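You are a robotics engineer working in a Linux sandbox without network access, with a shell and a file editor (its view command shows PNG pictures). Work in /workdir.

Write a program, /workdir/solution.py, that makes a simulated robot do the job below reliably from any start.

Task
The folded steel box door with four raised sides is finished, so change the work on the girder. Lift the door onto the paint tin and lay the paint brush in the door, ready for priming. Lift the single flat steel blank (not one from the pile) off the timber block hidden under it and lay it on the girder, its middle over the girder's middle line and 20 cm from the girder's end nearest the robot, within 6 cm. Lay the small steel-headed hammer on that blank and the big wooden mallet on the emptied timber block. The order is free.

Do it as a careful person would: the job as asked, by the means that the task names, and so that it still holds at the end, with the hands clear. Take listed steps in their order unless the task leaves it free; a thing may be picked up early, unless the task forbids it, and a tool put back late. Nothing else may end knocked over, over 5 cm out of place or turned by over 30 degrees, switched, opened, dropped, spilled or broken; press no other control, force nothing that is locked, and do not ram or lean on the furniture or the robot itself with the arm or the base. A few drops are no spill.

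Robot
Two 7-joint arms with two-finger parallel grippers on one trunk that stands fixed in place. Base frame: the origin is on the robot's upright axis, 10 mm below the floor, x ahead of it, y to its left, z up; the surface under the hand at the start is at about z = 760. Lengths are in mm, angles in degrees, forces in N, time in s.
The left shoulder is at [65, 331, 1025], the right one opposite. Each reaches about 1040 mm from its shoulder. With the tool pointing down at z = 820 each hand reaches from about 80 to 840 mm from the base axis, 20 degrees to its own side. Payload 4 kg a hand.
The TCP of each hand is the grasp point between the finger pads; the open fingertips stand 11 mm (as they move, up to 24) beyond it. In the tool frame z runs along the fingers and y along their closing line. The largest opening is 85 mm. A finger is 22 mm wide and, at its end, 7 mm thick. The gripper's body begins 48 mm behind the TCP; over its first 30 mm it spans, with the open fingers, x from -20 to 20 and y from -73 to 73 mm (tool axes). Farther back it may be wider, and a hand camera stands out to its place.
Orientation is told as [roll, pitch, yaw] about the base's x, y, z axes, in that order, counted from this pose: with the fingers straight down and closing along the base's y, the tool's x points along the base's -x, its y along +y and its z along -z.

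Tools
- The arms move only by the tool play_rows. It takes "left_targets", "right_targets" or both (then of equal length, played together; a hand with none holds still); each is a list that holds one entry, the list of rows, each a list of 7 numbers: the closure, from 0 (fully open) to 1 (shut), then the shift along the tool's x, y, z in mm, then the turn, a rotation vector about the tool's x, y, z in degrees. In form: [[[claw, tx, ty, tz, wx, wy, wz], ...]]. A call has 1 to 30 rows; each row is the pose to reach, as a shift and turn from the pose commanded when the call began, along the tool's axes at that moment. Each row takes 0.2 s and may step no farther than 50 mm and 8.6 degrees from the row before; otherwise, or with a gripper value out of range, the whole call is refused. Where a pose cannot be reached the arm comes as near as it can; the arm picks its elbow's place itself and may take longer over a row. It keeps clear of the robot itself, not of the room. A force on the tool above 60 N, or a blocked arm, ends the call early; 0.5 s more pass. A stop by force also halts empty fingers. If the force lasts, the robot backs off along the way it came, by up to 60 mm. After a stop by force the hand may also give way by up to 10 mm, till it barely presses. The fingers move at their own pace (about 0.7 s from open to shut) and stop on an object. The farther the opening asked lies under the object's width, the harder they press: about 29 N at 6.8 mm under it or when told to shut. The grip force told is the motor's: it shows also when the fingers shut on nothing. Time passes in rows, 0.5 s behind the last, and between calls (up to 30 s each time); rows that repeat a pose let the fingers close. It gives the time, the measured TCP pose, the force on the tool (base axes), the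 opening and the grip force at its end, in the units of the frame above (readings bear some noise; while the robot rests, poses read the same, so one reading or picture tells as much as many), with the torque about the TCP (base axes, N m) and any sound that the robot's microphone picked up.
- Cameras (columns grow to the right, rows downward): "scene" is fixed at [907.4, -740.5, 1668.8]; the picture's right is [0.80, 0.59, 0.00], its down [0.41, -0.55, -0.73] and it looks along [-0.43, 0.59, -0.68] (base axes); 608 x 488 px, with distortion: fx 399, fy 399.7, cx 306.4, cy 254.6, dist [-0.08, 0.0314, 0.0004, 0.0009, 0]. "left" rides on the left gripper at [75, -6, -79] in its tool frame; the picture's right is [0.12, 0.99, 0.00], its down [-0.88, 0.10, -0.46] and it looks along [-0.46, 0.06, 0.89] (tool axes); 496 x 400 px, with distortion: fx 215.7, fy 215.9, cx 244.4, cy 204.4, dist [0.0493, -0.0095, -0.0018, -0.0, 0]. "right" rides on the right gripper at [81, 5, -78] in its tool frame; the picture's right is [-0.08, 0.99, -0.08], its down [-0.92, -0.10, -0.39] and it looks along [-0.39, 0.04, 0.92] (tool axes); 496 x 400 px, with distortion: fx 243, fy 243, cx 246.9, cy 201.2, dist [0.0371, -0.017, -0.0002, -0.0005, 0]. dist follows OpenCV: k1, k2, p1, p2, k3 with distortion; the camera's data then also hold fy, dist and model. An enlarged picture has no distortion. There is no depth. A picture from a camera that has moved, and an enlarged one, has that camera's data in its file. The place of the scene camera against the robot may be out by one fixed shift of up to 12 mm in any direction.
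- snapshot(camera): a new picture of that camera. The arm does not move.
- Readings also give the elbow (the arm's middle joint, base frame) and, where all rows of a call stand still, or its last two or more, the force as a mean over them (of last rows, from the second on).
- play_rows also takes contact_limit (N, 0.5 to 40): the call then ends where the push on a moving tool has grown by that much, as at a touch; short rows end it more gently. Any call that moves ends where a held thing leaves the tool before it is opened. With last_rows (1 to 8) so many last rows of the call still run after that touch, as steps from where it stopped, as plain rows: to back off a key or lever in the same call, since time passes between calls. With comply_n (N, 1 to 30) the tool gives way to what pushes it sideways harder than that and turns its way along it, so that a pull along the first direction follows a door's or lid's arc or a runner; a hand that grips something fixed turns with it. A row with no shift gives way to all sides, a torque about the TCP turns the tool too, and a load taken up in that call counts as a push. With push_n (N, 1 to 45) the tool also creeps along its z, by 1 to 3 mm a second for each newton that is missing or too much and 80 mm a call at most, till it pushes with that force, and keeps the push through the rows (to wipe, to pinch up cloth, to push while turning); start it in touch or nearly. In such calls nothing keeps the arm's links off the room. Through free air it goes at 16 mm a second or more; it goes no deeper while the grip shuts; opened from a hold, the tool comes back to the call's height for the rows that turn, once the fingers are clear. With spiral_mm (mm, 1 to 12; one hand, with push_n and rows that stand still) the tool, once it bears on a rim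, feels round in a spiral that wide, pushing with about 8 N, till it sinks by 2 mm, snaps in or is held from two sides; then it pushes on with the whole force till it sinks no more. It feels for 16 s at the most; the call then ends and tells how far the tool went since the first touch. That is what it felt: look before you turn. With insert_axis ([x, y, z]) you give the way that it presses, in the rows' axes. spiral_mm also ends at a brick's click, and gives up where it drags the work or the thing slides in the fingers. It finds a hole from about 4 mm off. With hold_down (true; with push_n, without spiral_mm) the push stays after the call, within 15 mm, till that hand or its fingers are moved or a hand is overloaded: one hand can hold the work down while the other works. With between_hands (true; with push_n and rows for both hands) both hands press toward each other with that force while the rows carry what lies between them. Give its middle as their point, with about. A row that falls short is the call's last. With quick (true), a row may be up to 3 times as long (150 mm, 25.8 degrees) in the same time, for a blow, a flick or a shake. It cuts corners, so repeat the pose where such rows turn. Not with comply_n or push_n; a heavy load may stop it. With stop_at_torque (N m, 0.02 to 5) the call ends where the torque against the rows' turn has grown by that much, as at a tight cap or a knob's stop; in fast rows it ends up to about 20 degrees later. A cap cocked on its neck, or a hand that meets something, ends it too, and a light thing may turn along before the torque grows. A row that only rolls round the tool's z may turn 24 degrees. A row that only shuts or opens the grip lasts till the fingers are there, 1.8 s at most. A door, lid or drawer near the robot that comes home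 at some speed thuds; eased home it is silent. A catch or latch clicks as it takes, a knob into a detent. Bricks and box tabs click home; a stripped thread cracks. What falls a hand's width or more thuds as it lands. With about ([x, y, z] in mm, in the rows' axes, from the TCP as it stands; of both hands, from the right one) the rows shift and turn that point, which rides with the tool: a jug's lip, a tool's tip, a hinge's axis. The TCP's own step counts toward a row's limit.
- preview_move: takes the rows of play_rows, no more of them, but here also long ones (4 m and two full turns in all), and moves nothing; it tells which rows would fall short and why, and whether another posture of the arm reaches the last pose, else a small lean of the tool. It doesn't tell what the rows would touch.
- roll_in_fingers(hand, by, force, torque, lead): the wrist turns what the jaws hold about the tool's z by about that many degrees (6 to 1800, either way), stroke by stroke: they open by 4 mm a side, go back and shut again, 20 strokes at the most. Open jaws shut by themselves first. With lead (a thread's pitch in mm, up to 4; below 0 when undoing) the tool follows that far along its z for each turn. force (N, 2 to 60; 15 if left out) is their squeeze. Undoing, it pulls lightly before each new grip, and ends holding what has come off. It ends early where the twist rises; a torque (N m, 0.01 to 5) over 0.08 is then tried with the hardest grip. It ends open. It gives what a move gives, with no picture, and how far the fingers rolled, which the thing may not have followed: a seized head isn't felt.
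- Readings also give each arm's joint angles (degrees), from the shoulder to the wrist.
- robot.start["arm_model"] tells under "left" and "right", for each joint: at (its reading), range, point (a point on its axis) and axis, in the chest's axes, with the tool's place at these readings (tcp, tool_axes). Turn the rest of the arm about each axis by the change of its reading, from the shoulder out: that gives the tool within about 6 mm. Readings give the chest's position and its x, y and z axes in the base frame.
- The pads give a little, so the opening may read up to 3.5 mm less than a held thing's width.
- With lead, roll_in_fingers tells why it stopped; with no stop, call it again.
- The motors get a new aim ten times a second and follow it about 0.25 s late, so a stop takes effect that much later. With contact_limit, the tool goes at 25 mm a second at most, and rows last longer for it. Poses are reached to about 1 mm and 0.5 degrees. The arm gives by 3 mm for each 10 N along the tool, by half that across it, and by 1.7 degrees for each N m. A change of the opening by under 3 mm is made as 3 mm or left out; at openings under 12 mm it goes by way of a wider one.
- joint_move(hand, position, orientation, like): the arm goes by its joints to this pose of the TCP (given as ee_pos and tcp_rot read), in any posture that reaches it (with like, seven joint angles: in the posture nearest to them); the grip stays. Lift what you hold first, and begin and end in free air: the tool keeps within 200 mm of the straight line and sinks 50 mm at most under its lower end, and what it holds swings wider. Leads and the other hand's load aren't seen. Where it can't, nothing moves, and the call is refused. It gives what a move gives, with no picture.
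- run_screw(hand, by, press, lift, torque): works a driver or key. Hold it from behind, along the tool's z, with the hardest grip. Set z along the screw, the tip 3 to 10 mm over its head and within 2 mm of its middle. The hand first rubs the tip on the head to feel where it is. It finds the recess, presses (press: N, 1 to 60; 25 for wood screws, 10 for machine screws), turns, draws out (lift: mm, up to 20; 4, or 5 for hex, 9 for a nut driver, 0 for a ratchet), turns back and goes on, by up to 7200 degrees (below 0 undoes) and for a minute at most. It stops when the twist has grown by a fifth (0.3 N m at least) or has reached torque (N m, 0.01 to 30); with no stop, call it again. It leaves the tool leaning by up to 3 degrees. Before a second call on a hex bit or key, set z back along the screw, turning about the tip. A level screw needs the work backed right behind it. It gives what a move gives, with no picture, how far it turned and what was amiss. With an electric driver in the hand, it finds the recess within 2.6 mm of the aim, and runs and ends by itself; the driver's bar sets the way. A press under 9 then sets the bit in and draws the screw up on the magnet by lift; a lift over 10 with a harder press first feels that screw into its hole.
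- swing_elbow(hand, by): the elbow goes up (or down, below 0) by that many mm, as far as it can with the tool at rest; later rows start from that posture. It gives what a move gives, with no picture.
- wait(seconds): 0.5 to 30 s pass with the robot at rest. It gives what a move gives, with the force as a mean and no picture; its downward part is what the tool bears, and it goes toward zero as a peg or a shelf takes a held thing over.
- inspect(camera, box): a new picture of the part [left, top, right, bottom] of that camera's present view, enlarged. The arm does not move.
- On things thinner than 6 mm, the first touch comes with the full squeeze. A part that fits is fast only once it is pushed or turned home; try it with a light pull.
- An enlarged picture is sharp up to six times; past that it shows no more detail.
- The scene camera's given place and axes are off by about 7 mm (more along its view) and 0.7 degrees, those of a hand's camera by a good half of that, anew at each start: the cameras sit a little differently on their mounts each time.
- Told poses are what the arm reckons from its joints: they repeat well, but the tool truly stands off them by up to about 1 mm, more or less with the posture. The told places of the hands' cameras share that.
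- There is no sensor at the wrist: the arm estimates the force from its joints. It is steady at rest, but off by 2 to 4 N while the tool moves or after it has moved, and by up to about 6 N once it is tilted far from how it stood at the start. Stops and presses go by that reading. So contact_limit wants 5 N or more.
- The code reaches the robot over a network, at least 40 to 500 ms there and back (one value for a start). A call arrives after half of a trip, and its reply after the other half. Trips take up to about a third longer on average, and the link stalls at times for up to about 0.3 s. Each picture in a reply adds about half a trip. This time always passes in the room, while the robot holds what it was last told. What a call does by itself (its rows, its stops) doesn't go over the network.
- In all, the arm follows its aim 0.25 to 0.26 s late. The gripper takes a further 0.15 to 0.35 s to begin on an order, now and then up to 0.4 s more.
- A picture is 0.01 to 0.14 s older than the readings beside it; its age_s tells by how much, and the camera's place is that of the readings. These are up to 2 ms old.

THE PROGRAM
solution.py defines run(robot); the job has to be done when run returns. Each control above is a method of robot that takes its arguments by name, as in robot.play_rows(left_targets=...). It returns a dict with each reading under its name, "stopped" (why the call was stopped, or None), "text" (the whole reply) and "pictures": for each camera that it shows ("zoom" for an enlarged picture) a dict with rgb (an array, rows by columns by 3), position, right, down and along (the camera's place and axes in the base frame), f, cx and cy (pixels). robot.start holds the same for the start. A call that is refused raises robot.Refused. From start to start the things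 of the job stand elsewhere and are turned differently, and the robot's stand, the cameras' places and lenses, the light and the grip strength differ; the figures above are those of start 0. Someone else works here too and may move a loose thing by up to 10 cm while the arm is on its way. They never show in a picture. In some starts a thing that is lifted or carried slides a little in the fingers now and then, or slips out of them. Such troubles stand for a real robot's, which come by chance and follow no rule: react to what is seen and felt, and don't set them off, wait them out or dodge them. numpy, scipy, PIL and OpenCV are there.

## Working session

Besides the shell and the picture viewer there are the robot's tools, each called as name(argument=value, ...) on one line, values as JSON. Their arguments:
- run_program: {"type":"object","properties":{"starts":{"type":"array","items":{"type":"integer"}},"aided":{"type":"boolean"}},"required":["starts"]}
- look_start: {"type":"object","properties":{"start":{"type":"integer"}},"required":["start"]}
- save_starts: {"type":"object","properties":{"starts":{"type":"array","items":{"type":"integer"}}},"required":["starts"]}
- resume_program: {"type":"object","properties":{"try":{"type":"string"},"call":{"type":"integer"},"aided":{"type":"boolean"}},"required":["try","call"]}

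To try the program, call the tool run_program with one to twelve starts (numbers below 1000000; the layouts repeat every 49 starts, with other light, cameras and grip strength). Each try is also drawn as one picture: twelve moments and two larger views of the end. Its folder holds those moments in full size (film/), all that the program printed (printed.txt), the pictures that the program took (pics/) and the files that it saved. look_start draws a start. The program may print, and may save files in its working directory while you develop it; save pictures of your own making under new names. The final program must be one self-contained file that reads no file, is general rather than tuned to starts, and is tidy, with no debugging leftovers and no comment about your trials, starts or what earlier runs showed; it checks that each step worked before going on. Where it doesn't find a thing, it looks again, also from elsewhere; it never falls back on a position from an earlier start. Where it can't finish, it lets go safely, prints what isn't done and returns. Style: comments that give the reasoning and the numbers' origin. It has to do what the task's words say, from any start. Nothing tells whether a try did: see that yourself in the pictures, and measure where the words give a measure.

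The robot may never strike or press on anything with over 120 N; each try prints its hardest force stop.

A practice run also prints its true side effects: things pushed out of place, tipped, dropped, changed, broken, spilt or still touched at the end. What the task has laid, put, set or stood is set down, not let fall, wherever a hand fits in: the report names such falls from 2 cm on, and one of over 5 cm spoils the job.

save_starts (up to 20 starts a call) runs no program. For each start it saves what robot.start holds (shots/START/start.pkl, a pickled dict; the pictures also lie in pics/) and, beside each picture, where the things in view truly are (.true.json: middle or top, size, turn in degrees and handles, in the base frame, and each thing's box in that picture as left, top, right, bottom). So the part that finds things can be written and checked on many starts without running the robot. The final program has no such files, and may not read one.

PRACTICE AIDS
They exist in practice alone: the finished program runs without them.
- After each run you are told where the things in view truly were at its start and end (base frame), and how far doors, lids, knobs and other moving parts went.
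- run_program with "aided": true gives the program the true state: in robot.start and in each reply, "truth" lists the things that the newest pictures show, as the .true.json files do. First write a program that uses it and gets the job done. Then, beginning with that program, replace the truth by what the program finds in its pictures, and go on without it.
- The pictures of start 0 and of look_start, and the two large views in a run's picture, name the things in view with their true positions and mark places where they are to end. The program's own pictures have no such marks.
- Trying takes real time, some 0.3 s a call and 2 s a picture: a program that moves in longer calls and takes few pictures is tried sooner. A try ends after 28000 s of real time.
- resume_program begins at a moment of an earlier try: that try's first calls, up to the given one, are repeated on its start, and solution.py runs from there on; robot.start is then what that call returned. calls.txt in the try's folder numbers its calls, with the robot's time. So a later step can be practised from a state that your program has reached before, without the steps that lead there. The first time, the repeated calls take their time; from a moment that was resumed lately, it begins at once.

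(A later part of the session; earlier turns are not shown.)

```bash
cd /workdir && cat src/p4_arms.py
```

```text
# ---------------------------------------------------------------- moving
ABOVE_ALL = 295.0          # over the table; the highest thing is the mallet on the block, at 261
TRAVEL_HEIGHT = 380.0      # of the TCP; a level hand reaches 73 mm lower
SQUEEZE = 12.0             # the fingers press fully from 6.8 mm under a thing's width, and widths vary along a handle
TOUCH = 9.0                # N; the force reading wanders by up to 4 N while the tool moves


def eased(poses, step, reach):
    """Shares of each leg of a way, about `step` mm a row at most, starting and ending gently.

    A turn counts as the way of a point `reach` mm from the axis. Gives (leg, share) for each row."""
    lengths = [max(mm, reach * np.radians(degrees), 1e-3) for mm, degrees in poses]
    ends = np.r_[0, np.cumsum(lengths)]
    rows = int(np.ceil(ends[-1] / step))
    speed = np.minimum(1, np.minimum(np.arange(1, rows + 3), np.arange(rows + 2, 0, -1)) / 3)
    gone = ends[-1] * np.cumsum(speed) / speed.sum()
    legs = np.minimum(np.searchsorted(ends, gone) - 1, len(lengths) - 1)
    return [(leg, (at - ends[leg]) / lengths[leg]) for leg, at in zip(legs, gone)]


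def leg_at(way, T):
    """The number of the way's leg on which this pose lies."""
    return int(np.argmin([distance(a, T)[0] + distance(T, b)[0] - distance(a, b)[0] for a, b in zip(way, way[1:])]))


class Arms:
    """Moves the hands along absolute poses, on top of the robot's relative rows."""

    def __init__(self, robot):
        self.robot = robot
        self.readings = robot.start
        self.closure = {hand: 1 - min(self.width(hand) / 85, 1) for hand in HANDS}

    def pose(self, hand):
        T = shift(*self.readings[f"{hand}_ee_pos"])
        T[:3, :3] = Rotation.from_euler("xyz", self.readings[f"{hand}_tcp_rot"], degrees=True).as_matrix()
        return T @ DOWN

    def width(self, hand):
        return self.readings[f"{hand}_grip_width"]

    def call(self, control, **arguments):
        try:
            self.readings = getattr(self.robot, control)(**arguments)
        except self.robot.Refused as refusal:
            raise Setback(f"{control} was refused: {refusal}", hindered=True) from None
        return self.readings["stopped"]

    def play(self, rows, **options):
        """Play one pose a row for each hand; gives why it stopped early, or None.

        Rows count from the commanded pose, which a stop or a load moves off. Counting them from the measured
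        pose brings the hand back to where it is wanted."""
        count = len(next(iter(rows.values())))
        for first in range(0, count, 30):
            targets = {}
            for hand, poses in rows.items():
                steps = seen_from(self.pose(hand), np.array(poses[first:first + 30]))
                turns = Rotation.from_matrix(steps[:, :3, :3]).as_rotvec(degrees=True)
                targets[f"{hand}_targets"] = [np.c_[np.full(len(steps), self.closure[hand]), steps[:, :3, 3], turns].tolist()]
            stopped = self.call("play_rows", **targets, **options)
            if stopped:
                return stopped
        return None

    def follow(self, ways, step=40, **options):
        """Move the hands together through their poses; gives why they stopped early, or None."""
        ways = {hand: [self.pose(hand), *way] for hand, way in ways.items()}
        legs = np.max([[distance(a, b) for a, b in zip(way, way[1:])] for way in ways.values()], 0)
        rows = eased(legs, step, 320)       # 40 mm are then 7.2 degrees, of the 8.6 that a row may turn
        return self.play({hand: [between(way[leg], way[leg + 1], share) for leg, share in rows]
                          for hand, way in ways.items()}, **options)

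    def move(self, ways, step=40, **options):
        """Like follow, but it has to get there."""
        stopped = self.follow(ways, step, **options)
        self.expect({hand: way[-1] for hand, way in ways.items()}, stopped)

    def creep(self, ways):
        """Move close by things: slowly, and ending at the first touch."""
        self.move(ways, 15, contact_limit=TOUCH)

    def expect(self, poses, stopped, slack=10):
        """Make sure that the move ran through, and ended within `slack` mm of these poses."""
        if stopped:
            raise Setback(f"the move was stopped: {stopped}", hindered=True)
        for hand, pose in poses.items():
            if distance(self.pose(hand), pose)[0] > 5:      # a nearly straight arm arrives late
                self.call("wait", seconds=1)
            mm, degrees = distance(self.pose(hand), pose)
            if mm > slack or degrees > 5:
                raise Setback(f"the {hand} hand fell short by {mm:.0f} mm and {degrees:.0f} degrees", hindered=True)

    def bear(self, way, grips, step, **options):
        """Take a held thing through its poses, so that the hands keep their places on it."""
        rows = eased([distance(a, b) for a, b in zip(way, way[1:])], step, 320)
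        poses = [between(way[leg], way[leg + 1], share) for leg, share in rows]
        return self.play({hand: [T @ grip for T in poses] for hand, grip in grips.items()}, **options)

    def set_opening(self, hands, opening):
        for hand in hands:
            self.closure[hand] = 1 - opening / 85
        self.play({hand: [self.pose(hand)] * 2 for hand in hands})

    def grasp(self, holds):
        """Shut the fingers just far enough for their full force. Shut on nothing, their tips would reach into the table."""
        self.set_opening(holds, max(min(hold.width for hold in holds.values()) - SQUEEZE, 0))

    def holding(self, holds):
        """The hands whose fingers press on something of about the expected width."""
        return [hand for hand, hold in holds.items() if self.readings[f"{hand}_finger_force"] > 5
                and max(hold.width - SQUEEZE, 0) + 0.5 <= self.width(hand) <= hold.width + SQUEEZE]

    def chain(self, hand, joints):
        """The tool's poses, and the elbow's places, for rows of joint angles."""
        model = self.robot.start["arm_model"][hand]
        T = shift(*self.robot.start["chest position"])
        for i, (at, point, axis) in enumerate(zip(model["at"], np.array(model["point"]), np.array(model["axis"]))):
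            T = T @ shift(*point) @ spin(axis / np.linalg.norm(axis), joints[:, i] - at) @ shift(*-point)
            if i == 3:
                elbow = carried(T, [point])[:, 0]
        tool = shift(*model["tcp"])
        tool[:3, :3] = Rotation.from_matrix(np.transpose(model["tool_axes"])).as_matrix()
        return T @ tool, elbow

    def joint_way(self, hand, goal, floor):
        """Closely spaced joint angles up to the goal, such that hand and elbow stay over the floor and off the mast.

        Where the straight way would dip, the arm first rears up: upper arm upright, forearm rising."""
        now, best = np.array(self.readings[f"{hand}_joint angles"]), None
        for rearing in (0, 0.35, 0.7, 1):
            stations = np.array([now, now + (goal - now) * 0.1, goal - (goal - now) * 0.1, goal])
            stations[1:3, [1, 3]] += rearing * (np.array([10, 65]) - stations[1:3, [1, 3]])
            way = np.concatenate([np.linspace(a, b, int(np.abs(b - a).max() / 3) + 2) for a, b in zip(stations, stations[1:])])
            poses, elbow = self.chain(hand, way)
            below = [Solid(shift(), (2000, 2000), 0, 0, floor)]
            gap = min(balls_clearance(poses, hand_balls(85), below + OWN_BODY[:1]).min(), elbow[:, 2].min() - 70 - floor)
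            if best is None or gap > best[0] + 1:
                best = gap, way, poses
            if gap >= 0:
                break
        return best[1:]

    def hop(self, hand, way, poses):
        """One joint_move along the first part of a way; gives how many of its steps that took the arm."""
        # Hops do not end with the wrist straight, where a pose says nothing about its joints.
        ends = [i for i in range(1, len(way)) if abs(way[i, 5]) > 15 or i == len(way) - 1]
        ends = list(itertools.takewhile(lambda i: one_hop(way[:i + 1], poses[:i + 1]), ends)) or [1]
        while True:
            pose = poses[ends[-1]]
            orientation = Rotation.from_matrix((pose @ DOWN)[:3, :3]).as_euler("xyz", degrees=True)
            try:
                stopped = self.call("joint_move", hand=hand, position=pose[:3, 3].tolist(),
                                    orientation=orientation.tolist(), like=way[ends[-1]].tolist())
            except Setback:
                ends = ends[:len(ends) // 2]
                if not ends:
                    raise
            else:
                self.expect({hand: pose}, stopped)
                return ends[-1]

    def travel(self, hand, pose, table, posture=None):
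        """Go over all things to a pose in free air, ending with the wrist turned as in the given posture.

        A long joint_move may take any way round, with the elbow low. So it is given short hops along a checked way."""
        start, end = (aloft(hand, T, table + TRAVEL_HEIGHT) for T in (self.pose(hand), pose))
        if distance(start, self.pose(hand))[0] > 25:
            self.move({hand: [start]})
        if posture is None:
            posture = arm_posture(hand, end, 0)[0]
        postures = np.concatenate([both_wrists(arm_posture(hand, end, swivel)[0]) for swivel in (0, -30, 30)])
        goal = postures[np.abs(postures - posture).sum(-1).argmin()]
        way, poses = self.joint_way(hand, np.clip(goal, -JOINT_RANGES + 3, JOINT_RANGES - 3), table + ABOVE_ALL)
        poses[-1], at = end, 0
        while at < len(way) - 1:
            at += self.hop(hand, way[at:], poses[at:])
        if distance(end, pose)[0] > 1:
            self.move({hand: [pose]})

    def rest(self, hand, table):
        """Out of the other arm's way, high on its own side."""
        pose = shift(330, 520 * SIDE[hand], table + 400) @ pointing(0, 0)
        if distance(self.pose(hand), pose)[0] > 20:
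            self.travel(hand, pose, table)


def one_hop(way, poses):
    """Whether joint_move will take this way as it is. It allows 200 mm off the straight line and 50 mm of sinking, and
    while no joint turns by a right angle, it cannot mistake the posture for that with the wrist bent the other way."""
    places = poses[:, :3, 3]
    off = np.linalg.norm(places - np.linspace(places[0], places[-1], len(places)), axis=-1)
    sinking = min(places[0, 2], places[-1, 2]) - places[:, 2].min()
    return off.max() < 110 and sinking < 20 and np.abs(way[-1] - way[0]).max() < 80


def aloft(hand, T, height):
    """The pose raised to this height, and moved toward or from the shoulder as far as keeps it well in reach."""
    T = shift(z=max(height - T[2, 3], 0)) @ T
    wrist = T[:3, 3] - WRIST_TO_TCP * T[:3, 2] - SHOULDER[hand]
    out = np.hypot(*wrist[:2])
    nearest, farthest = (np.sqrt(max(span ** 2 - wrist[2] ** 2, 0)) for span in (FOLDED + 30, STRETCHED - 25))
    return shift(*(wrist[:2] / out * (np.clip(out, nearest, farthest) - out))) @ T
```

```bash
cd /workdir && cat src/p2b_tools.py src/p3a_views.py src/p3d_eyes.py
```

```text
CARRY_HEIGHT = 275.0       # over the table: 50 mm above the door's rim on the girder
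# How far a tool may hang below that. The mallet's head mostly dips; a handle does if its tool slides in the grip.
DROOP = {"brush": 40, "hammer": 70, "mallet": 50}
# Where else a tool can be held, if no hand fits at its best place: the brush's neck, or farther from the mallet's head.
SPARE_GRIPS = {"brush": (-38,), "hammer": (), "mallet": (42,)}
# How far a tool may be drawn along or across itself, either way, before it is lifted.
DRAWS = [(40, 0), (80, 0), (130, 0), (180, 0), (240, 0), (0, 35), (0, 70)]


def tool_grips(name):
    """Grips across the tool, leaning along it, with the camera on either side; each with its width and cost."""
    tool, thick = TOOLS[name], name == "mallet"
    # Only the mallet's handle lies high enough for a hand that leans sideways.
    place, lean, sideways, roll = combinations((tool.grip, *SPARE_GRIPS[name]), np.arange(-45, 46, 11.25),
                                               (0, -14, 14) if thick else (0,), (0, 180))
    along, *section = np.transpose(tool.half_widths)
    half_width, handle = (np.interp(place, along, values) for values in section)
    height = np.maximum(handle + 3, 2.5 + tip_below_tcp(lean, 2 * half_width))
    # The pads cross the handle below the TCP, so a leaning hand stands back by as much.
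    back = np.minimum(height - handle, 15) * np.tan(np.radians(lean))
    grips = shift(place - back, 0, height) @ spin(X, sideways) @ pointing(0, lean, roll)
    # The finger tips go down to 2.5 mm over the surface; the rest of the hand has to keep well off it.
    balls = hand_balls(tool.opening)
    usable = balls_clearance(grips, balls[4:], [Solid(shift(), (400, 400), 0, -50, 0)]) > 8
    cost = 0.1 * np.abs(lean) + 0.5 * np.abs(sideways) + 20 * (place != tool.grip)
    if thick:
        # Its head is too thick for the fingers, so it is held off balance and tips until the handle meets the hand:
        # by 41 degrees on the camera's side, by 54 on the other. A hand that leans that way lessens the tipping,
        # but one that leans farther than that would rest on the handle.
        tipping = np.where(roll, 41, 54) - lean
        usable &= (0 < tipping) & (tipping < 55) & (balls_clearance(grips, balls, solids_of(name, shift())[:1]) > 0)
        cost += 0.15 * tipping
    return zip(grips[usable], 2 * half_width[usable], cost[usable])


def landing(name, goal):
    """The last poses before the goal, as they would be if the tool did not tip in the fingers.

    Lowered straight down, the tipped mallet would jam on its head. So the hand goes the way that lets the head roll."""
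    if name != "mallet":
        return shift(z=[LANDING]) @ goal
    lever, tipping = MALLET_HEAD - TOOLS[name].grip, np.radians([55, 40, 25, 10])
    ahead = MALLET_RADIUS * tipping + lever * (1 - np.cos(tipping))
    return shift(*goal[:2, :1] * ahead, lever * np.sin(tipping)) @ goal


def plan_tool(name, things, goals, goal_cost, failed):
    """The best one-handed carry of a tool to one of the goals. One that reaches under a sheet is first drawn out."""
    start, tool = things[name], TOOLS[name]
    solids = obstacles(things, name)
    high = things["girder"][2, 3] + CARRY_HEIGHT + DROOP[name]
    balls = hand_balls(tool.opening)

    def raised(T, height):
        T = T.copy()
        T[..., 2, 3] = np.maximum(T[..., 2, 3], height)
        return T

    def column(T, count=8):
        """Poses from T up to the carrying height, along a new axis."""
        return np.stack([raised(T, height) for height in np.linspace(T[..., 2, 3].min(), high, count)], -3)

    def hand_room(hand, poses):
        return np.minimum(arm_room(hand, poses, (0,))[0], gap_room(poses, balls, solids))

    def way_out(T, grip):
        """The empty hand's way: out along the fingers, then straight up."""
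        clear = T @ grip @ shift(z=-55)
        return np.concatenate([(T @ grip)[..., None, :, :], column(clear)], -3)

    draws = np.array([(0, 0)] + [(s * x, s * y) for x, y in DRAWS for s in (1, -1)])
    drawn = start @ shift(*draws.T, 10)
    drawing = start @ shift(*(draws.T[..., None] * [0.33, 0.67, 1]), 10)
    lifts = np.concatenate([drawing[:, :2], column(drawn)], 1)
    # A tool that lies close beside something can do no better than not to come closer while it is drawn out.
    draw_cost = 0.05 * np.abs(draws).sum(-1)
    for solid in solids + OWN_BODY:
        before, during, rising = (unease(gap_room(way, tool.balls, [solid])) for way in (drawing[0], drawing, column(drawn, 30)))
        draw_cost += np.maximum(during - before, 0) + rising

    options = []
    for hand in HANDS:
        for grip, width, grip_cost in tool_grips(name):
            grip_cost += shunned(hand, grip, failed)
            pick = np.minimum(hand_room(hand, way_out(start, grip)[None]), hand_room(hand, lifts @ grip))
            pick_cost = unease(pick) + draw_cost + grip_cost
            d = pick_cost.argmin()
            place = arm_room(hand, np.stack([goals @ grip, raised(goals, high) @ grip], 1), (0,))[0]
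            place_cost = unease(place) + goal_cost
            options += [(pick_cost[d] + place_cost[g], hand, grip, width, grip_cost, d, g) for g in np.argsort(place_cost)[:12]]

    best = None
    for at_least, hand, grip, width, grip_cost, d, g in sorted(options, key=lambda option: option[0])[:120]:
        if best is not None and at_least > best.cost:
            break
        # Across with the hand on a straight line, while the tool turns about it one way round or the other.
        down = landing(name, goals[g])
        a, b = lifts[d, -1] @ shift(tool.grip), raised(down[0], high) @ shift(tool.grip)
        short_turn = wrapped(yaw_of(b) - yaw_of(a))
        for turn in (short_turn, short_turn - 360 * np.sign(short_turn)):
            share = np.linspace(0, 1, 13)[1:]
            x, y = (a[:2, 3] + share[:, None] * (b[:2, 3] - a[:2, 3])).T
            across = lying(x, y, high, yaw_of(a) + share * turn) @ shift(-tool.grip)
            approach, retreat = way_out(start, grip)[::-1], way_out(goals[g], grip)
            way = np.array([start, start @ shift(z=10), drawn[d], lifts[d, -1], *across, *down, goals[g]])
            in_air = np.concatenate([across, column(down[0])[::-1]])
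            poses = np.concatenate([approach, lifts[d] @ grip, in_air @ grip, retreat])
            reach, posture = arm_room(hand, poses[None], solids=solids)
            # What the tool is laid on is no obstacle, so the last of the way is judged 20 mm higher.
            poses[-len(retreat):, 2, 3] += 20
            room = min(reach[0], gap_room(poses, balls, solids), gap_room(in_air, tool.balls, solids + OWN_BODY))
            cost = 2 * unease(room) + goal_cost[g] + draw_cost[d] + grip_cost + 0.015 * abs(turn)
            if best is None or cost < best.cost:
                hold = Hold(grip, [*approach[[0, -2, -1]]], [*seen_from(goals[g], retreat[[1, -1]])], posture[0], width)
                best = Carry(cost, room, {hand: hold}, way, goals[g])
    return best


def tool_outline(name):
    """The tool's outline as a polygon of (x, y, height)."""
    side = np.array(TOOLS[name].half_widths, float)
    return np.concatenate([side, side[::-1] * [1, -1, 1]])


def margin_within(name, poses, polygon):
    """How far the tool's outline keeps inside the polygon, for poses in the polygon's frame."""
    return inside(polygon, carried(poses, tool_outline(name))[..., :2]).min(-1)


def rectangle(half):
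    return np.array([(1, 1), (-1, 1), (-1, -1), (1, -1)]) * np.array(half)


def brush_goals(things):
    """Flat on the door's floor, clear of its sides. The hand comes down over the tin, so as not to tip the door."""
    x, y, yaw = combinations((-40, 0, 40), (-40, 0, 40), np.arange(0, 360, 15.0))
    poses = lying(x, y, 1, yaw)
    goals = things["door"] @ poses
    on_tin = things["door"][2, 3] < things["girder"][2, 3] + (TRESTLE + TIN_HEIGHT) / 2
    middle = things["tin" if on_tin else "door"][:2, 3]
    off = np.linalg.norm((goals @ shift(TOOLS["brush"].grip))[:, :2, 3] - middle, axis=-1)
    fits = margin_within("brush", poses, rectangle(DOOR)) > 25
    return goals[fits], (0.001 * (x ** 2 + y ** 2) + 0.02 * np.maximum(off - 50, 0) ** 2)[fits]


def hammer_goals(things):
    """Wholly on the blank, with its weight over the girder so that the sheet cannot tip."""
    x, y, yaw = combinations(np.arange(110, 261, 30.0), (-25, 0, 25), np.arange(0, 360, 15.0))
    goals = things["girder"] @ lying(x, y, TRESTLE + 1, yaw) @ shift(-TOOLS["hammer"].mass_at)
    poses = seen_from(things["blank"], goals)
    fits = margin_within("hammer", poses, blank_outline()) > 20
    return goals[fits], (0.001 * (poses[:, :2, 3] ** 2).sum(-1) + 0.004 * y ** 2)[fits]


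# On the block the mallet's handle dips 5.5 degrees more than on the table, to meet the block's far edge.
MALLET_DIP = shift(MALLET_HEAD, 0, MALLET_RADIUS) @ spin(Y, -5.5) @ shift(-MALLET_HEAD, 0, -MALLET_RADIUS)


def mallet_goals(things):
    """Along the block, the head 35 mm past its middle: the mallet's weight and middle are then both over the block.

    The head is 24 mm longer than the block is wide. Borne by the two edges alone it rocks, and so walks along them.
    Laid 22 mm to one side, it has one end on the block's face and lies still."""
    end, side, askew = combinations((0, 180), (-1, 1), (-4, 2, 8, 14))
    under_head = things["block"] @ spin(Z, end) @ lying(35, 22 * side, TRESTLE, askew * side)
    return under_head @ shift(-MALLET_HEAD) @ MALLET_DIP, 0.3 * np.abs(askew - 8)      # 8 brings the handle to the middle


TOOL_GOALS = {"brush": brush_goals, "hammer": hammer_goals, "mallet": mallet_goals}


def parking_goals(name, edge, *arrangements):
    """Free places on the table between the arms, out from under the sheets in each of these arrangements.

    `edge` tells how near to the robot the table is known to reach, along the girder from its end."""
    girder, tool = arrangements[0]["girder"], TOOLS[name]
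    x, y, yaw = combinations(edge + np.arange(0, 241, 30.0), np.arange(-450, 451, 30.0), np.arange(0, 360, 30.0))
    poses = lying(x, y, 0, yaw) @ shift(-tool.grip)
    goals = girder @ poses[carried(poses, tool_outline(name) * [1, 0, 1])[..., 0].min(-1) > edge - 1]
    shadows = [solid._replace(low=-300) for things in arrangements for solid in obstacles(things, name)]
    room = np.minimum(gap_room(goals[:, None], tool.balls, shadows), balls_clearance(goals, [(tool.grip, 0, 30, 60)], shadows))
    # Best midway between the arms; the mallet goes on to the left, so it may stay on that side.
    aside = (goals @ shift(tool.grip))[:, 1, 3] - (200 if name == "mallet" else 0)
    cost = 2 * unease(room - 10) + 0.0002 * aside ** 2
    best = np.argsort(cost)[:60]
    return goals[best], cost[best]


# ---------------------------------------------------------------- where to look from
NOMINAL_TABLE = 750.0      # the task gives about 760, and the robot's stand differs by 10 mm either way
# The hand cameras sit 78 mm beside the fingers and 79 behind the TCP. The fingers fill the lower third of the
# picture; the middle of the rest lies 12 degrees from the tool's z, toward the fingers.
CAMERA = np.array([78.0, 0.0, -79.0])
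SIGHT = np.array([-np.sin(np.radians(12)), 0, np.cos(np.radians(12))])


def looking(target, span, yaw, lean, roll):
    """The tool pose whose camera has the target `span` mm away, amid the free part of its picture."""
    back = -np.asarray(span, float)[..., None] * SIGHT - CAMERA
    return shift(*target) @ pointing(yaw, lean, roll) @ shift(*np.moveaxis(back, -1, 0))


# Views that together cover all that the arms can reach, as (target with its height over the table, span, yaw,
# lean, roll). Each hand sees the bare table from several sides, which calibrates its camera.
SURVEY = {
    "right": [((420, -60, 0), 520, 40, 20, -90), ((720, 0, 200), 440, 28, 38, 0), ((720, -430, 100), 500, -10, 35, 0),
              ((560, -300, 0), 540, 0, 25, 90), ((420, -400, 0), 520, -10, 12, 0)],
    "left": [((420, 100, 0), 520, -35, 20, -90), ((720, 130, 200), 450, -18, 38, 0), ((620, 470, 177), 470, 12, 35, 0),
             ((480, 380, 0), 580, 0, 28, 90), ((400, 380, 0), 540, 10, 12, 0)],
}


def fresh_view(target, table, solids, earlier, pose_of):
    """The hand and pose that see the target best, from another side than the earlier cameras did."""
    span, yaw, lean = combinations((380, 450, 520), np.arange(-120, 121, 20.0), (-10, 0, 12, 24, 36, 48))
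    poses = looking(target, span, yaw, lean, 0)
    poses, span = (values[poses[:, 2, 3] >= table + TRAVEL_HEIGHT] for values in (poses, span))
    rays = (carried(poses, [CAMERA])[:, 0] - target) / span[:, None]
    hidden = clearance(target + rays[:, None] * np.arange(70, 350, 15.0)[:, None], 10, solids) < 0
    cost = 100 * hidden + 0.03 * span + 0.3 * np.degrees(np.arccos(np.minimum(rays[:, 2], 1)))
    for position in earlier:
        apart = np.degrees(np.arccos(np.clip(rays @ (position - target) / np.linalg.norm(position - target), -1, 1)))
        cost += 2 * np.maximum(28 - apart, 0)
    choices = []
    for hand in HANDS:
        way = np.linalg.norm(poses[:, :3, 3] - pose_of(hand)[:3, 3], axis=-1)
        turn = np.linalg.norm(poses[:, :3, :3] - pose_of(hand)[:3, :3], axis=(1, 2))
        total = cost + unease(arm_room(hand, poses[:, None], (0,))[0]) + 0.02 * way + 3 * turn
        choices.append((total.min(), hand, poses[total.argmin()]))
    return min(choices, key=lambda choice: choice[0])[1:]


# ---------------------------------------------------------------- keeping track of the things
# The fit from which a sighting is believed: between that of the thing itself and that of its best look-alike,
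# such as an outline slid along its own long edges.
SURE = {"door": 0.6, "blank": 0.65, "girder": 0.42, "block": 0.55, "tin": 0.38,
        "brush": 0.6, "hammer": 0.57, "mallet": 0.6, "laid mallet": 0.48}
# Each thing's top: its outline, and its height in the thing's frame.
TOPS = {"door": (rectangle(DOOR), 1), "blank": (blank_outline(), 1), "block": (rectangle(BLOCK), TRESTLE),
        "girder": (rectangle((800, GIRDER_WIDTH / 2)) + (800, 0), TRESTLE),
        "tin": (spin(Z, np.arange(0, 360, 15))[:, :2, 0] * TIN_RADIUS, TIN_HEIGHT)}
NEARBY = 380.0             # half a sheet, and more than the 100 mm by which someone may move a thing


def weight_of(name, T):
    """The frame under the thing's centre of mass."""
    return T @ shift(TOOLS[name].mass_at) if name in TOOLS else T


def bearing(things, name, T, support):
    """How far inside the support's top the weight of a thing at T bears; below 0 if it does not lie on it."""
    outline, height = TOPS[support]
    place = seen_from(things[support], weight_of(name, T))[:3, 3]
    return inside(outline, place[:2]) if abs(place[2] - height) < 8 else -np.inf


def apart(name, A, B):
    """How far two poses of a thing differ: along it, across it, and in turn as the way of a point 150 mm out."""
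    change, period = seen_from(A, B), LOOKS[name][1]
    return np.abs([*change[:2, 3], 150 * np.radians(wrapped(yaw_of(change) * 360 / period) * period / 360)])


class Eyes:
    """Knows where each thing was last seen or is expected, and which of these places are in doubt."""

    def __init__(self, arms):
        self.arms, self.table, self.mounts = arms, NOMINAL_TABLE, None
        self.things, self.doubtful = {}, set()
        self.last_look = []        # the views in which a thing was last sought

    def view(self, hand, reply=None):
        reply = reply or self.arms.robot.snapshot(camera=hand)
        view = View(reply["pictures"][hand], hand, self.arms.pose(hand), self.arms.width(hand))
        if self.mounts:
            view.camera = view.told @ self.mounts[hand]
        return view

    def view_from(self, hand, pose):
        self.arms.rest(OTHER[hand], self.table)
        self.arms.travel(hand, pose, self.table)
        return self.view(hand)

    def survey(self, askew=0):
        return [self.view_from(hand, looking((x, y, self.table + height), span, yaw + askew, lean, roll))
                for hand, views in SURVEY.items() for (x, y, height), span, yaw, lean, roll in views]

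    def look_round(self):
        """Calibrate the cameras, and find the table and all things for the first time."""
        views = [self.view(hand, self.arms.robot.start) for hand in HANDS] + self.survey()
        self.table, self.mounts = calibrate(views)
        # Higher things first, since they hide lower ones, and the hammer after its look-alike, the mallet.
        for name in ("door", "blank", "tin", "brush", "mallet", "hammer"):
            height = TRESTLE if name in ("door", "blank") else 0
            self.accept(name, *self.search(name, views, WORK_AREA, height)[0])
            # Girder and block are hidden yet. Until they are seen, these guesses serve to keep clear of them.
            if name == "door":
                self.things["girder"] = self.things[name] @ shift(-DOOR[0], 0, -TRESTLE)
            if name == "blank":
                self.things["block"] = self.things[name] @ shift(z=-TRESTLE)
        self.doubtful |= {"girder", "block"}

    def accept(self, name, margin, pose):
        if LOOKS[name][1] == 180 and abs(yaw_of(pose)) > 90:      # x away from the robot
            pose = pose @ spin(Z, 180)
        self.things[name] = pose
        (self.doubtful.discard if margin > 0 else self.doubtful.add)(name)

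    def setting(self, name, views, level, held=None):
        """How a thing looks at this level, and the views with the masks of where nothing hides it."""
        look = "laid mallet" if name == "mallet" and level > self.table + 100 else name
        solids = obstacles({**self.things, **(held or {})}, name)
        return look, views, [view.unhidden(solids, level + LOOKS[look][0]) for view in views]

    def search(self, name, views, area, height):
        """Poses of the thing at this height over the table, each with its margin over SURE; the best first."""
        setting = self.setting(name, views, self.table + height)
        found = [fitted(*setting, T) for T in likely_poses(*setting, area, self.table + height, 8)]
        return [(s.fit - SURE[setting[0]], s.pose) for s in sorted(found, key=lambda s: -s.fit)]

    def search_all_tops(self, name, views, area):
        """The best pose of the thing on the table or on anything else that can bear it."""
        things = self.things
        supports = {"door": ("tin", "girder"), "blank": ("girder", "block")}.get(name, TOPS if name in TOOLS else ())
        # On the table a blank is one from the pile.
        found = [] if name == "blank" else self.search(name, views, area, 0)
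        for height in {TRESTLE if things[s][2, 3] + TOPS[s][1] > self.table + 168 else TIN_HEIGHT for s in supports}:
            found += [(margin, T) for margin, T in self.search(name, views, area, height)
                      if max(bearing(things, name, T, s) for s in supports) > -25]
        if name == "girder":      # it is not moved, and has to run under where the door's middle lay
            found = [(margin, T) for margin, T in found if (apart(name, things[name], T) < (DOOR[0], 60, 60)).all()]
        return max(found, key=lambda pair: pair[0], default=(-1, things[name]))

    def where_expected(self, name, views, held=None):
        """The sighting of the thing close by its known pose, and that sighting's margin over SURE."""
        T = self.things[name]
        setting = self.setting(name, views, T[2, 3], held)
        sighting = fitted(*setting, T)
        return sighting, sighting.fit - SURE[setting[0]]

    def look_at(self, name):
        """Look at the thing's place from two sides, and from up to two more until it is clearly seen there or nearby."""
        target = (self.things[name] @ shift(z=LOOKS[name][0]))[:3, 3]
        views = self.last_look = []
        while len(views) < 4:
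            views.append(self.view_from(*fresh_view(target, self.table, obstacles(self.things, name),
                                                    [view.camera[:3, 3] for view in views], self.arms.pose)))
            if len(views) > 1:
                sighting, margin = self.where_expected(name, views)
                best = margin, sighting.pose
                if margin < 0.1 and not (name == "girder" and margin > 0):
                    nearby = self.search_all_tops(name, views, (target[:2] - NEARBY, target[:2] + NEARBY))
                    best = max(best, nearby, key=lambda pair: pair[0])
                if best[0] > 0:
                    self.accept(name, *best)
                    return True
        return False

    def settle(self, name):
        """Find the thing anew if its place is in doubt: first round that place, then everywhere."""
        if name in self.doubtful and not self.look_at(name):
            last_seen = self.things[name]
            self.accept(name, *self.search_all_tops(name, self.survey(askew=8), WORK_AREA))
            if name in self.doubtful and not self.look_at(name):
                self.things[name] = last_seen
                raise Setback(f"the {name} was not found")

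    def has_moved(self, name, views, tolerance=7.0, held=None):
        """Whether these views show that the thing is no longer at its known pose.

        `held` gives the present pose of what the hands hold, since that hides part of the view."""
        T = self.things[name]
        sighting, margin = self.where_expected(name, views, held)
        if sighting.share < 0.3:
            return False
        if (apart(name, T, sighting.pose) * [0.6, 1, 0.6]).max() > tolerance:
            return True
        if name not in TOOLS:
            return sighting.in_sight < 0.8 * SURE[name]
        # From close by, a tool fits its rough outline poorly, and a handle pushed along itself still lies on its old
        # edges. So a tool has to fit better than by chance, and nowhere else better than here.
        better, other = self.search(name, views, (T[:2, 3] - NEARBY, T[:2, 3] + NEARBY), T[2, 3] - self.table)[0]
        return sighting.in_sight < CHANCE + 0.1 or better > margin + 0.05 and apart(name, T, other).max() > 15
```

```bash
cd /workdir && ls runs | tail -20; sed -n 1,90p runs/032_start21/dbg.txt | cut -c1-220
```

```text
028_start138
029_start138
030_start138
030_start167
030_start171
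030_start173
030_start176
030_start184
030_start189
030_start190
031_start139
031_start145
031_start146
031_start151
032_start12
032_start14
032_start21
032_start27
032_start6
032_start8
 seen door #12 margin 0.28 [787. -13. 935.] 2 err [3. 0. 1.] tilt 0
 seen blank #12 margin 0.23 [671. 362. 935.] 3 err [2. 0. 1.] tilt 0
 seen tin #12 margin 0.12 [ 782. -493.  758.] 3 err [2. 1. 1.] tilt 0
 seen brush #12 margin 0.29 [ 373. -237.  758.] -128 err [1. 1. 0.] tilt 0
 seen mallet #12 margin 0.24 [370. 271. 758.] -67 err [1. 1. 1.] tilt 5
 seen hammer #12 margin 0.25 [ 501. -422.  758.] 176 err [1. 1. 1.] tilt 1
table 758.0 755.0
CARRY brush to door room 55 left goal [787. -13. 936.] cpu 15
  confirm brush #13 fit 0.90 share 1.00 in_sight 0.91 [0. 1. 0.]
  confirm brush #14 fit 0.84 share 0.81 in_sight 0.89 [0. 0. 1.]
   c40 t=107 l p=[361, -252, 848] F=[1, -1, 3] w=37.2 g=0 stopped in row 8 (left hand): the held thing left the tool; the comman
PRINT While moving the brush: it slipped out of the fingers.
   truth moved paint brush [373.0, -238.0, 764.0] [370.0, -244.0, 764.0] -132.0 0
  find brush #16 fit 0.91 share 1.00 in_sight 0.91 [ 6.  1. 10.]
 seen brush #16 margin 0.31 [ 371. -243.  758.] -132 err [1. 0. 1.] tilt 0
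  under door #16 fit 0.43 share 0.15 in_sight 1.00 [1. 0. 0.]
CARRY brush to door room 55 left goal [787. -13. 936.] cpu 16
  confirm brush #17 fit 0.91 share 1.00 in_sight 0.92 [0. 1. 0.]
  confirm brush #18 fit 0.86 share 0.82 in_sight 0.92 [0. 0. 0.]
PRINT !! 63 heard thud, thud
PRINT INJECT brush left [ 619.6  -96.  1073. ]
PRINT While moving the brush: it slipped out of the fingers.
   truth moved paint brush [370.0, -244.0, 764.0] [465.0, -121.0, 764.0] -53.0 0
  find brush #20 fit 0.01 share 0.83 in_sight 0.00 [1. 4. 6.]
 seen brush #20 margin 0.33 [ 464. -120.  758.] -53 err [1. 0. 1.] tilt 0
  under door #20 fit 0.80 share 0.71 in_sight 0.91 [0. 0. 1.]
CARRY brush to door room 55 right goal [787. -13. 936.] cpu 19
  confirm brush #21 fit 0.96 share 1.00 in_sight 0.96 [1. 1. 0.]
  confirm brush #22 fit 0.91 share 1.00 in_sight 0.92 [2. 1. 0.]
PRINT !! 87 heard thud
PRINT INJECT brush right [ 582.7  -71.3 1073. ]
PRINT While moving the brush: it slipped out of the fingers.
   truth moved paint brush [465.0, -121.0, 764.0] [585.0, -77.0, 764.0] -69.0 0
  find brush #24 fit 0.90 share 1.00 in_sight 0.90 [ 4.  1. 45.]
 seen brush #24 margin 0.30 [584. -76. 758.] -70 err [2. 0. 3.] tilt 0
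  under door #24 fit 0.82 share 0.68 in_sight 0.93 [1. 0. 1.]
CARRY brush to door room -19 left goal [787. -13. 936.] cpu 24
  confirm brush #25 fit 0.84 share 0.91 in_sight 0.87 [1. 1. 3.]
   c106 t=299 l p=[558, -2, 952] F=[-3, 2, 3] w=85.2 g=0 stopped in row 11 (left hand): the force on the tool changed by as muc
PRINT While moving the brush: the move was stopped: stopped in row 11 (left hand): the force on the tool changed by as much as was asked; the commanded pose now lies on the row's line, as far along as the tool got.
  find brush #27 fit 0.93 share 1.00 in_sight 0.93 [1. 0. 3.]
 seen brush #27 margin 0.33 [584. -75. 758.] -69 err [2. 0. 0.] tilt 0
  under door #27 fit 0.81 share 0.70 in_sight 0.91 [1. 1. 0.]
CARRY brush to door room -14 left goal [787. -13. 936.] cpu 28
  confirm brush #28 fit 0.91 share 1.00 in_sight 0.92 [0. 1. 0.]
  confirm brush #29 fit 0.83 share 1.00 in_sight 0.85 [0. 1. 0.]
   c129 t=370 l p=[564, -23, 790] F=[-2, 0, 6] w=85.2 g=0 stopped in row 6 (left hand): the force on the tool changed by as much
PRINT While moving the brush: the move was stopped: stopped in row 6 (left hand): the force on the tool changed by as much as was asked; the commanded pose now lies on the row's line, as far along as the tool got.
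  find brush #31 fit 0.94 share 1.00 in_sight 0.94 [1. 0. 0.]
 seen brush #31 margin 0.34 [584. -76. 758.] -69 err [2. 1. 1.] tilt 0
  under door #31 fit 0.79 share 0.69 in_sight 0.90 [1. 0. 0.]
CARRY brush to door room -13 left goal [787. -13. 936.] cpu 33
  confirm brush #32 fit 0.90 share 1.00 in_sight 0.91 [0. 1. 0.]
  confirm brush #33 fit 0.85 share 1.00 in_sight 0.86 [0. 0. 0.]
   c152 t=442 l p=[565, -27, 792] F=[0, -1, 4] w=85.2 g=0 stopped in row 6 (left hand): the force on the tool changed by as much
PRINT While moving the brush: the move was stopped: stopped in row 6 (left hand): the force on the tool changed by as much as was asked; the commanded pose now lies on the row's line, as far along as the tool got.
  find brush #35 fit 0.94 share 1.00 in_sight 0.94 [0. 0. 0.]
 seen brush #35 margin 0.34 [584. -76. 758.] -69 err [2. 1. 0.] tilt 0
  under door #35 fit 0.81 share 0.70 in_sight 0.93 [4. 0. 0.]
CARRY brush to door room -13 right goal [787. -13. 936.] cpu 37
  confirm brush #36 fit 0.82 share 0.89 in_sight 0.86 [0. 2. 0.]
  confirm brush #37 fit 0.66 share 0.87 in_sight 0.75 [2. 2. 1.]
   c172 t=504 r p=[565, -27, 791] F=[1, -1, 1] w=85.2 g=0 stopped in row 6 (right hand): the force on the tool changed by as muc
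PRINT While moving the brush: the move was stopped: stopped in row 6 (right hand): the force on the tool changed by as much as was asked; the commanded pose now lies on the row's line, as far along as the tool got.
  find brush #39 fit 0.94 share 1.00 in_sight 0.94 [0. 1. 0.]
 seen brush #39 margin 0.34 [585. -75. 758.] -69 err [2. 0. 0.] tilt 0
  under door #39 fit 0.82 share 0.70 in_sight 0.93 [5. 0. 0.]
CARRY brush to door room -14 left goal [787. -13. 936.] cpu 41
  confirm brush #40 fit 0.94 share 1.00 in_sight 0.95 [1. 2. 0.]
  confirm brush #41 fit 0.82 share 1.00 in_sight 0.83 [1. 1. 0.]
   c194 t=573 l p=[563, -22, 791] F=[-4, -1, 4] w=85.2 g=0 stopped in row 6 (left hand): the force on the tool changed by as much
PRINT While moving the brush: the move was stopped: stopped in row 6 (left hand): the force on the tool changed by as much as was asked; the commanded pose now lies on the row's line, as far along as the tool got.
  find brush #43 fit 0.93 share 1.00 in_sight 0.93 [0. 1. 0.]
 seen brush #43 margin 0.33 [584. -76. 758.] -69 err [2. 1. 0.] tilt 0
  under door #43 fit 0.81 share 0.70 in_sight 0.92 [4. 0. 0.]
  find tin #45 fit 0.63 share 0.84 in_sight 0.66 [0. 1. 0.]
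 seen tin #45 margin 0.25 [ 782. -494.  758.] 3 err [2. 1. 1.] tilt 0
CARRY hammer to None room 78 right goal [ 354. -114.  758.] cpu 62
  confirm hammer #46 fit 0.82 share 1.00 in_sight 0.86 [0. 0. 0.]
  confirm hammer #47 fit 0.72 share 0.84 in_sight 0.81 [3. 1. 0.]
   c227 t=696 r p=[353, -91, 785] F=[2, -2, -2] w=24.9 g=32 stopped in row 25 (right hand): the force on the tool changed by as mu
   truth moved ball-pein hammer [500.0, -423.0, 767.0] [355.0, -113.0, 767.0] 93.0 1
  find hammer #49 fit 0.92 share 1.00 in_sight 0.94 [0. 1. 1.]
 seen hammer #49 margin 0.35 [ 354. -114.  758.] 93 err [1. 1. 0.] tilt 1
  find tin #51 fit 0.65 share 0.84 in_sight 0.68 [0. 0. 0.]
 seen tin #51 margin 0.27 [ 782. -494.  758.] 2 err [2. 1. 1.] tilt 0
CARRY door to tin room 29 left right goal [ 782. -494.  916.] cpu 82
  confirm door #53 fit 0.79 share 0.64 in_sight 0.92 [2. 1. 0.]
  confirm door #55 fit 0.73 share 0.51 in_sight 0.93 [2. 1. 0.]
   c256 t=776 l p=[676, 120, 971] F=[1, -2, 2] w=2.7 g=29 
```

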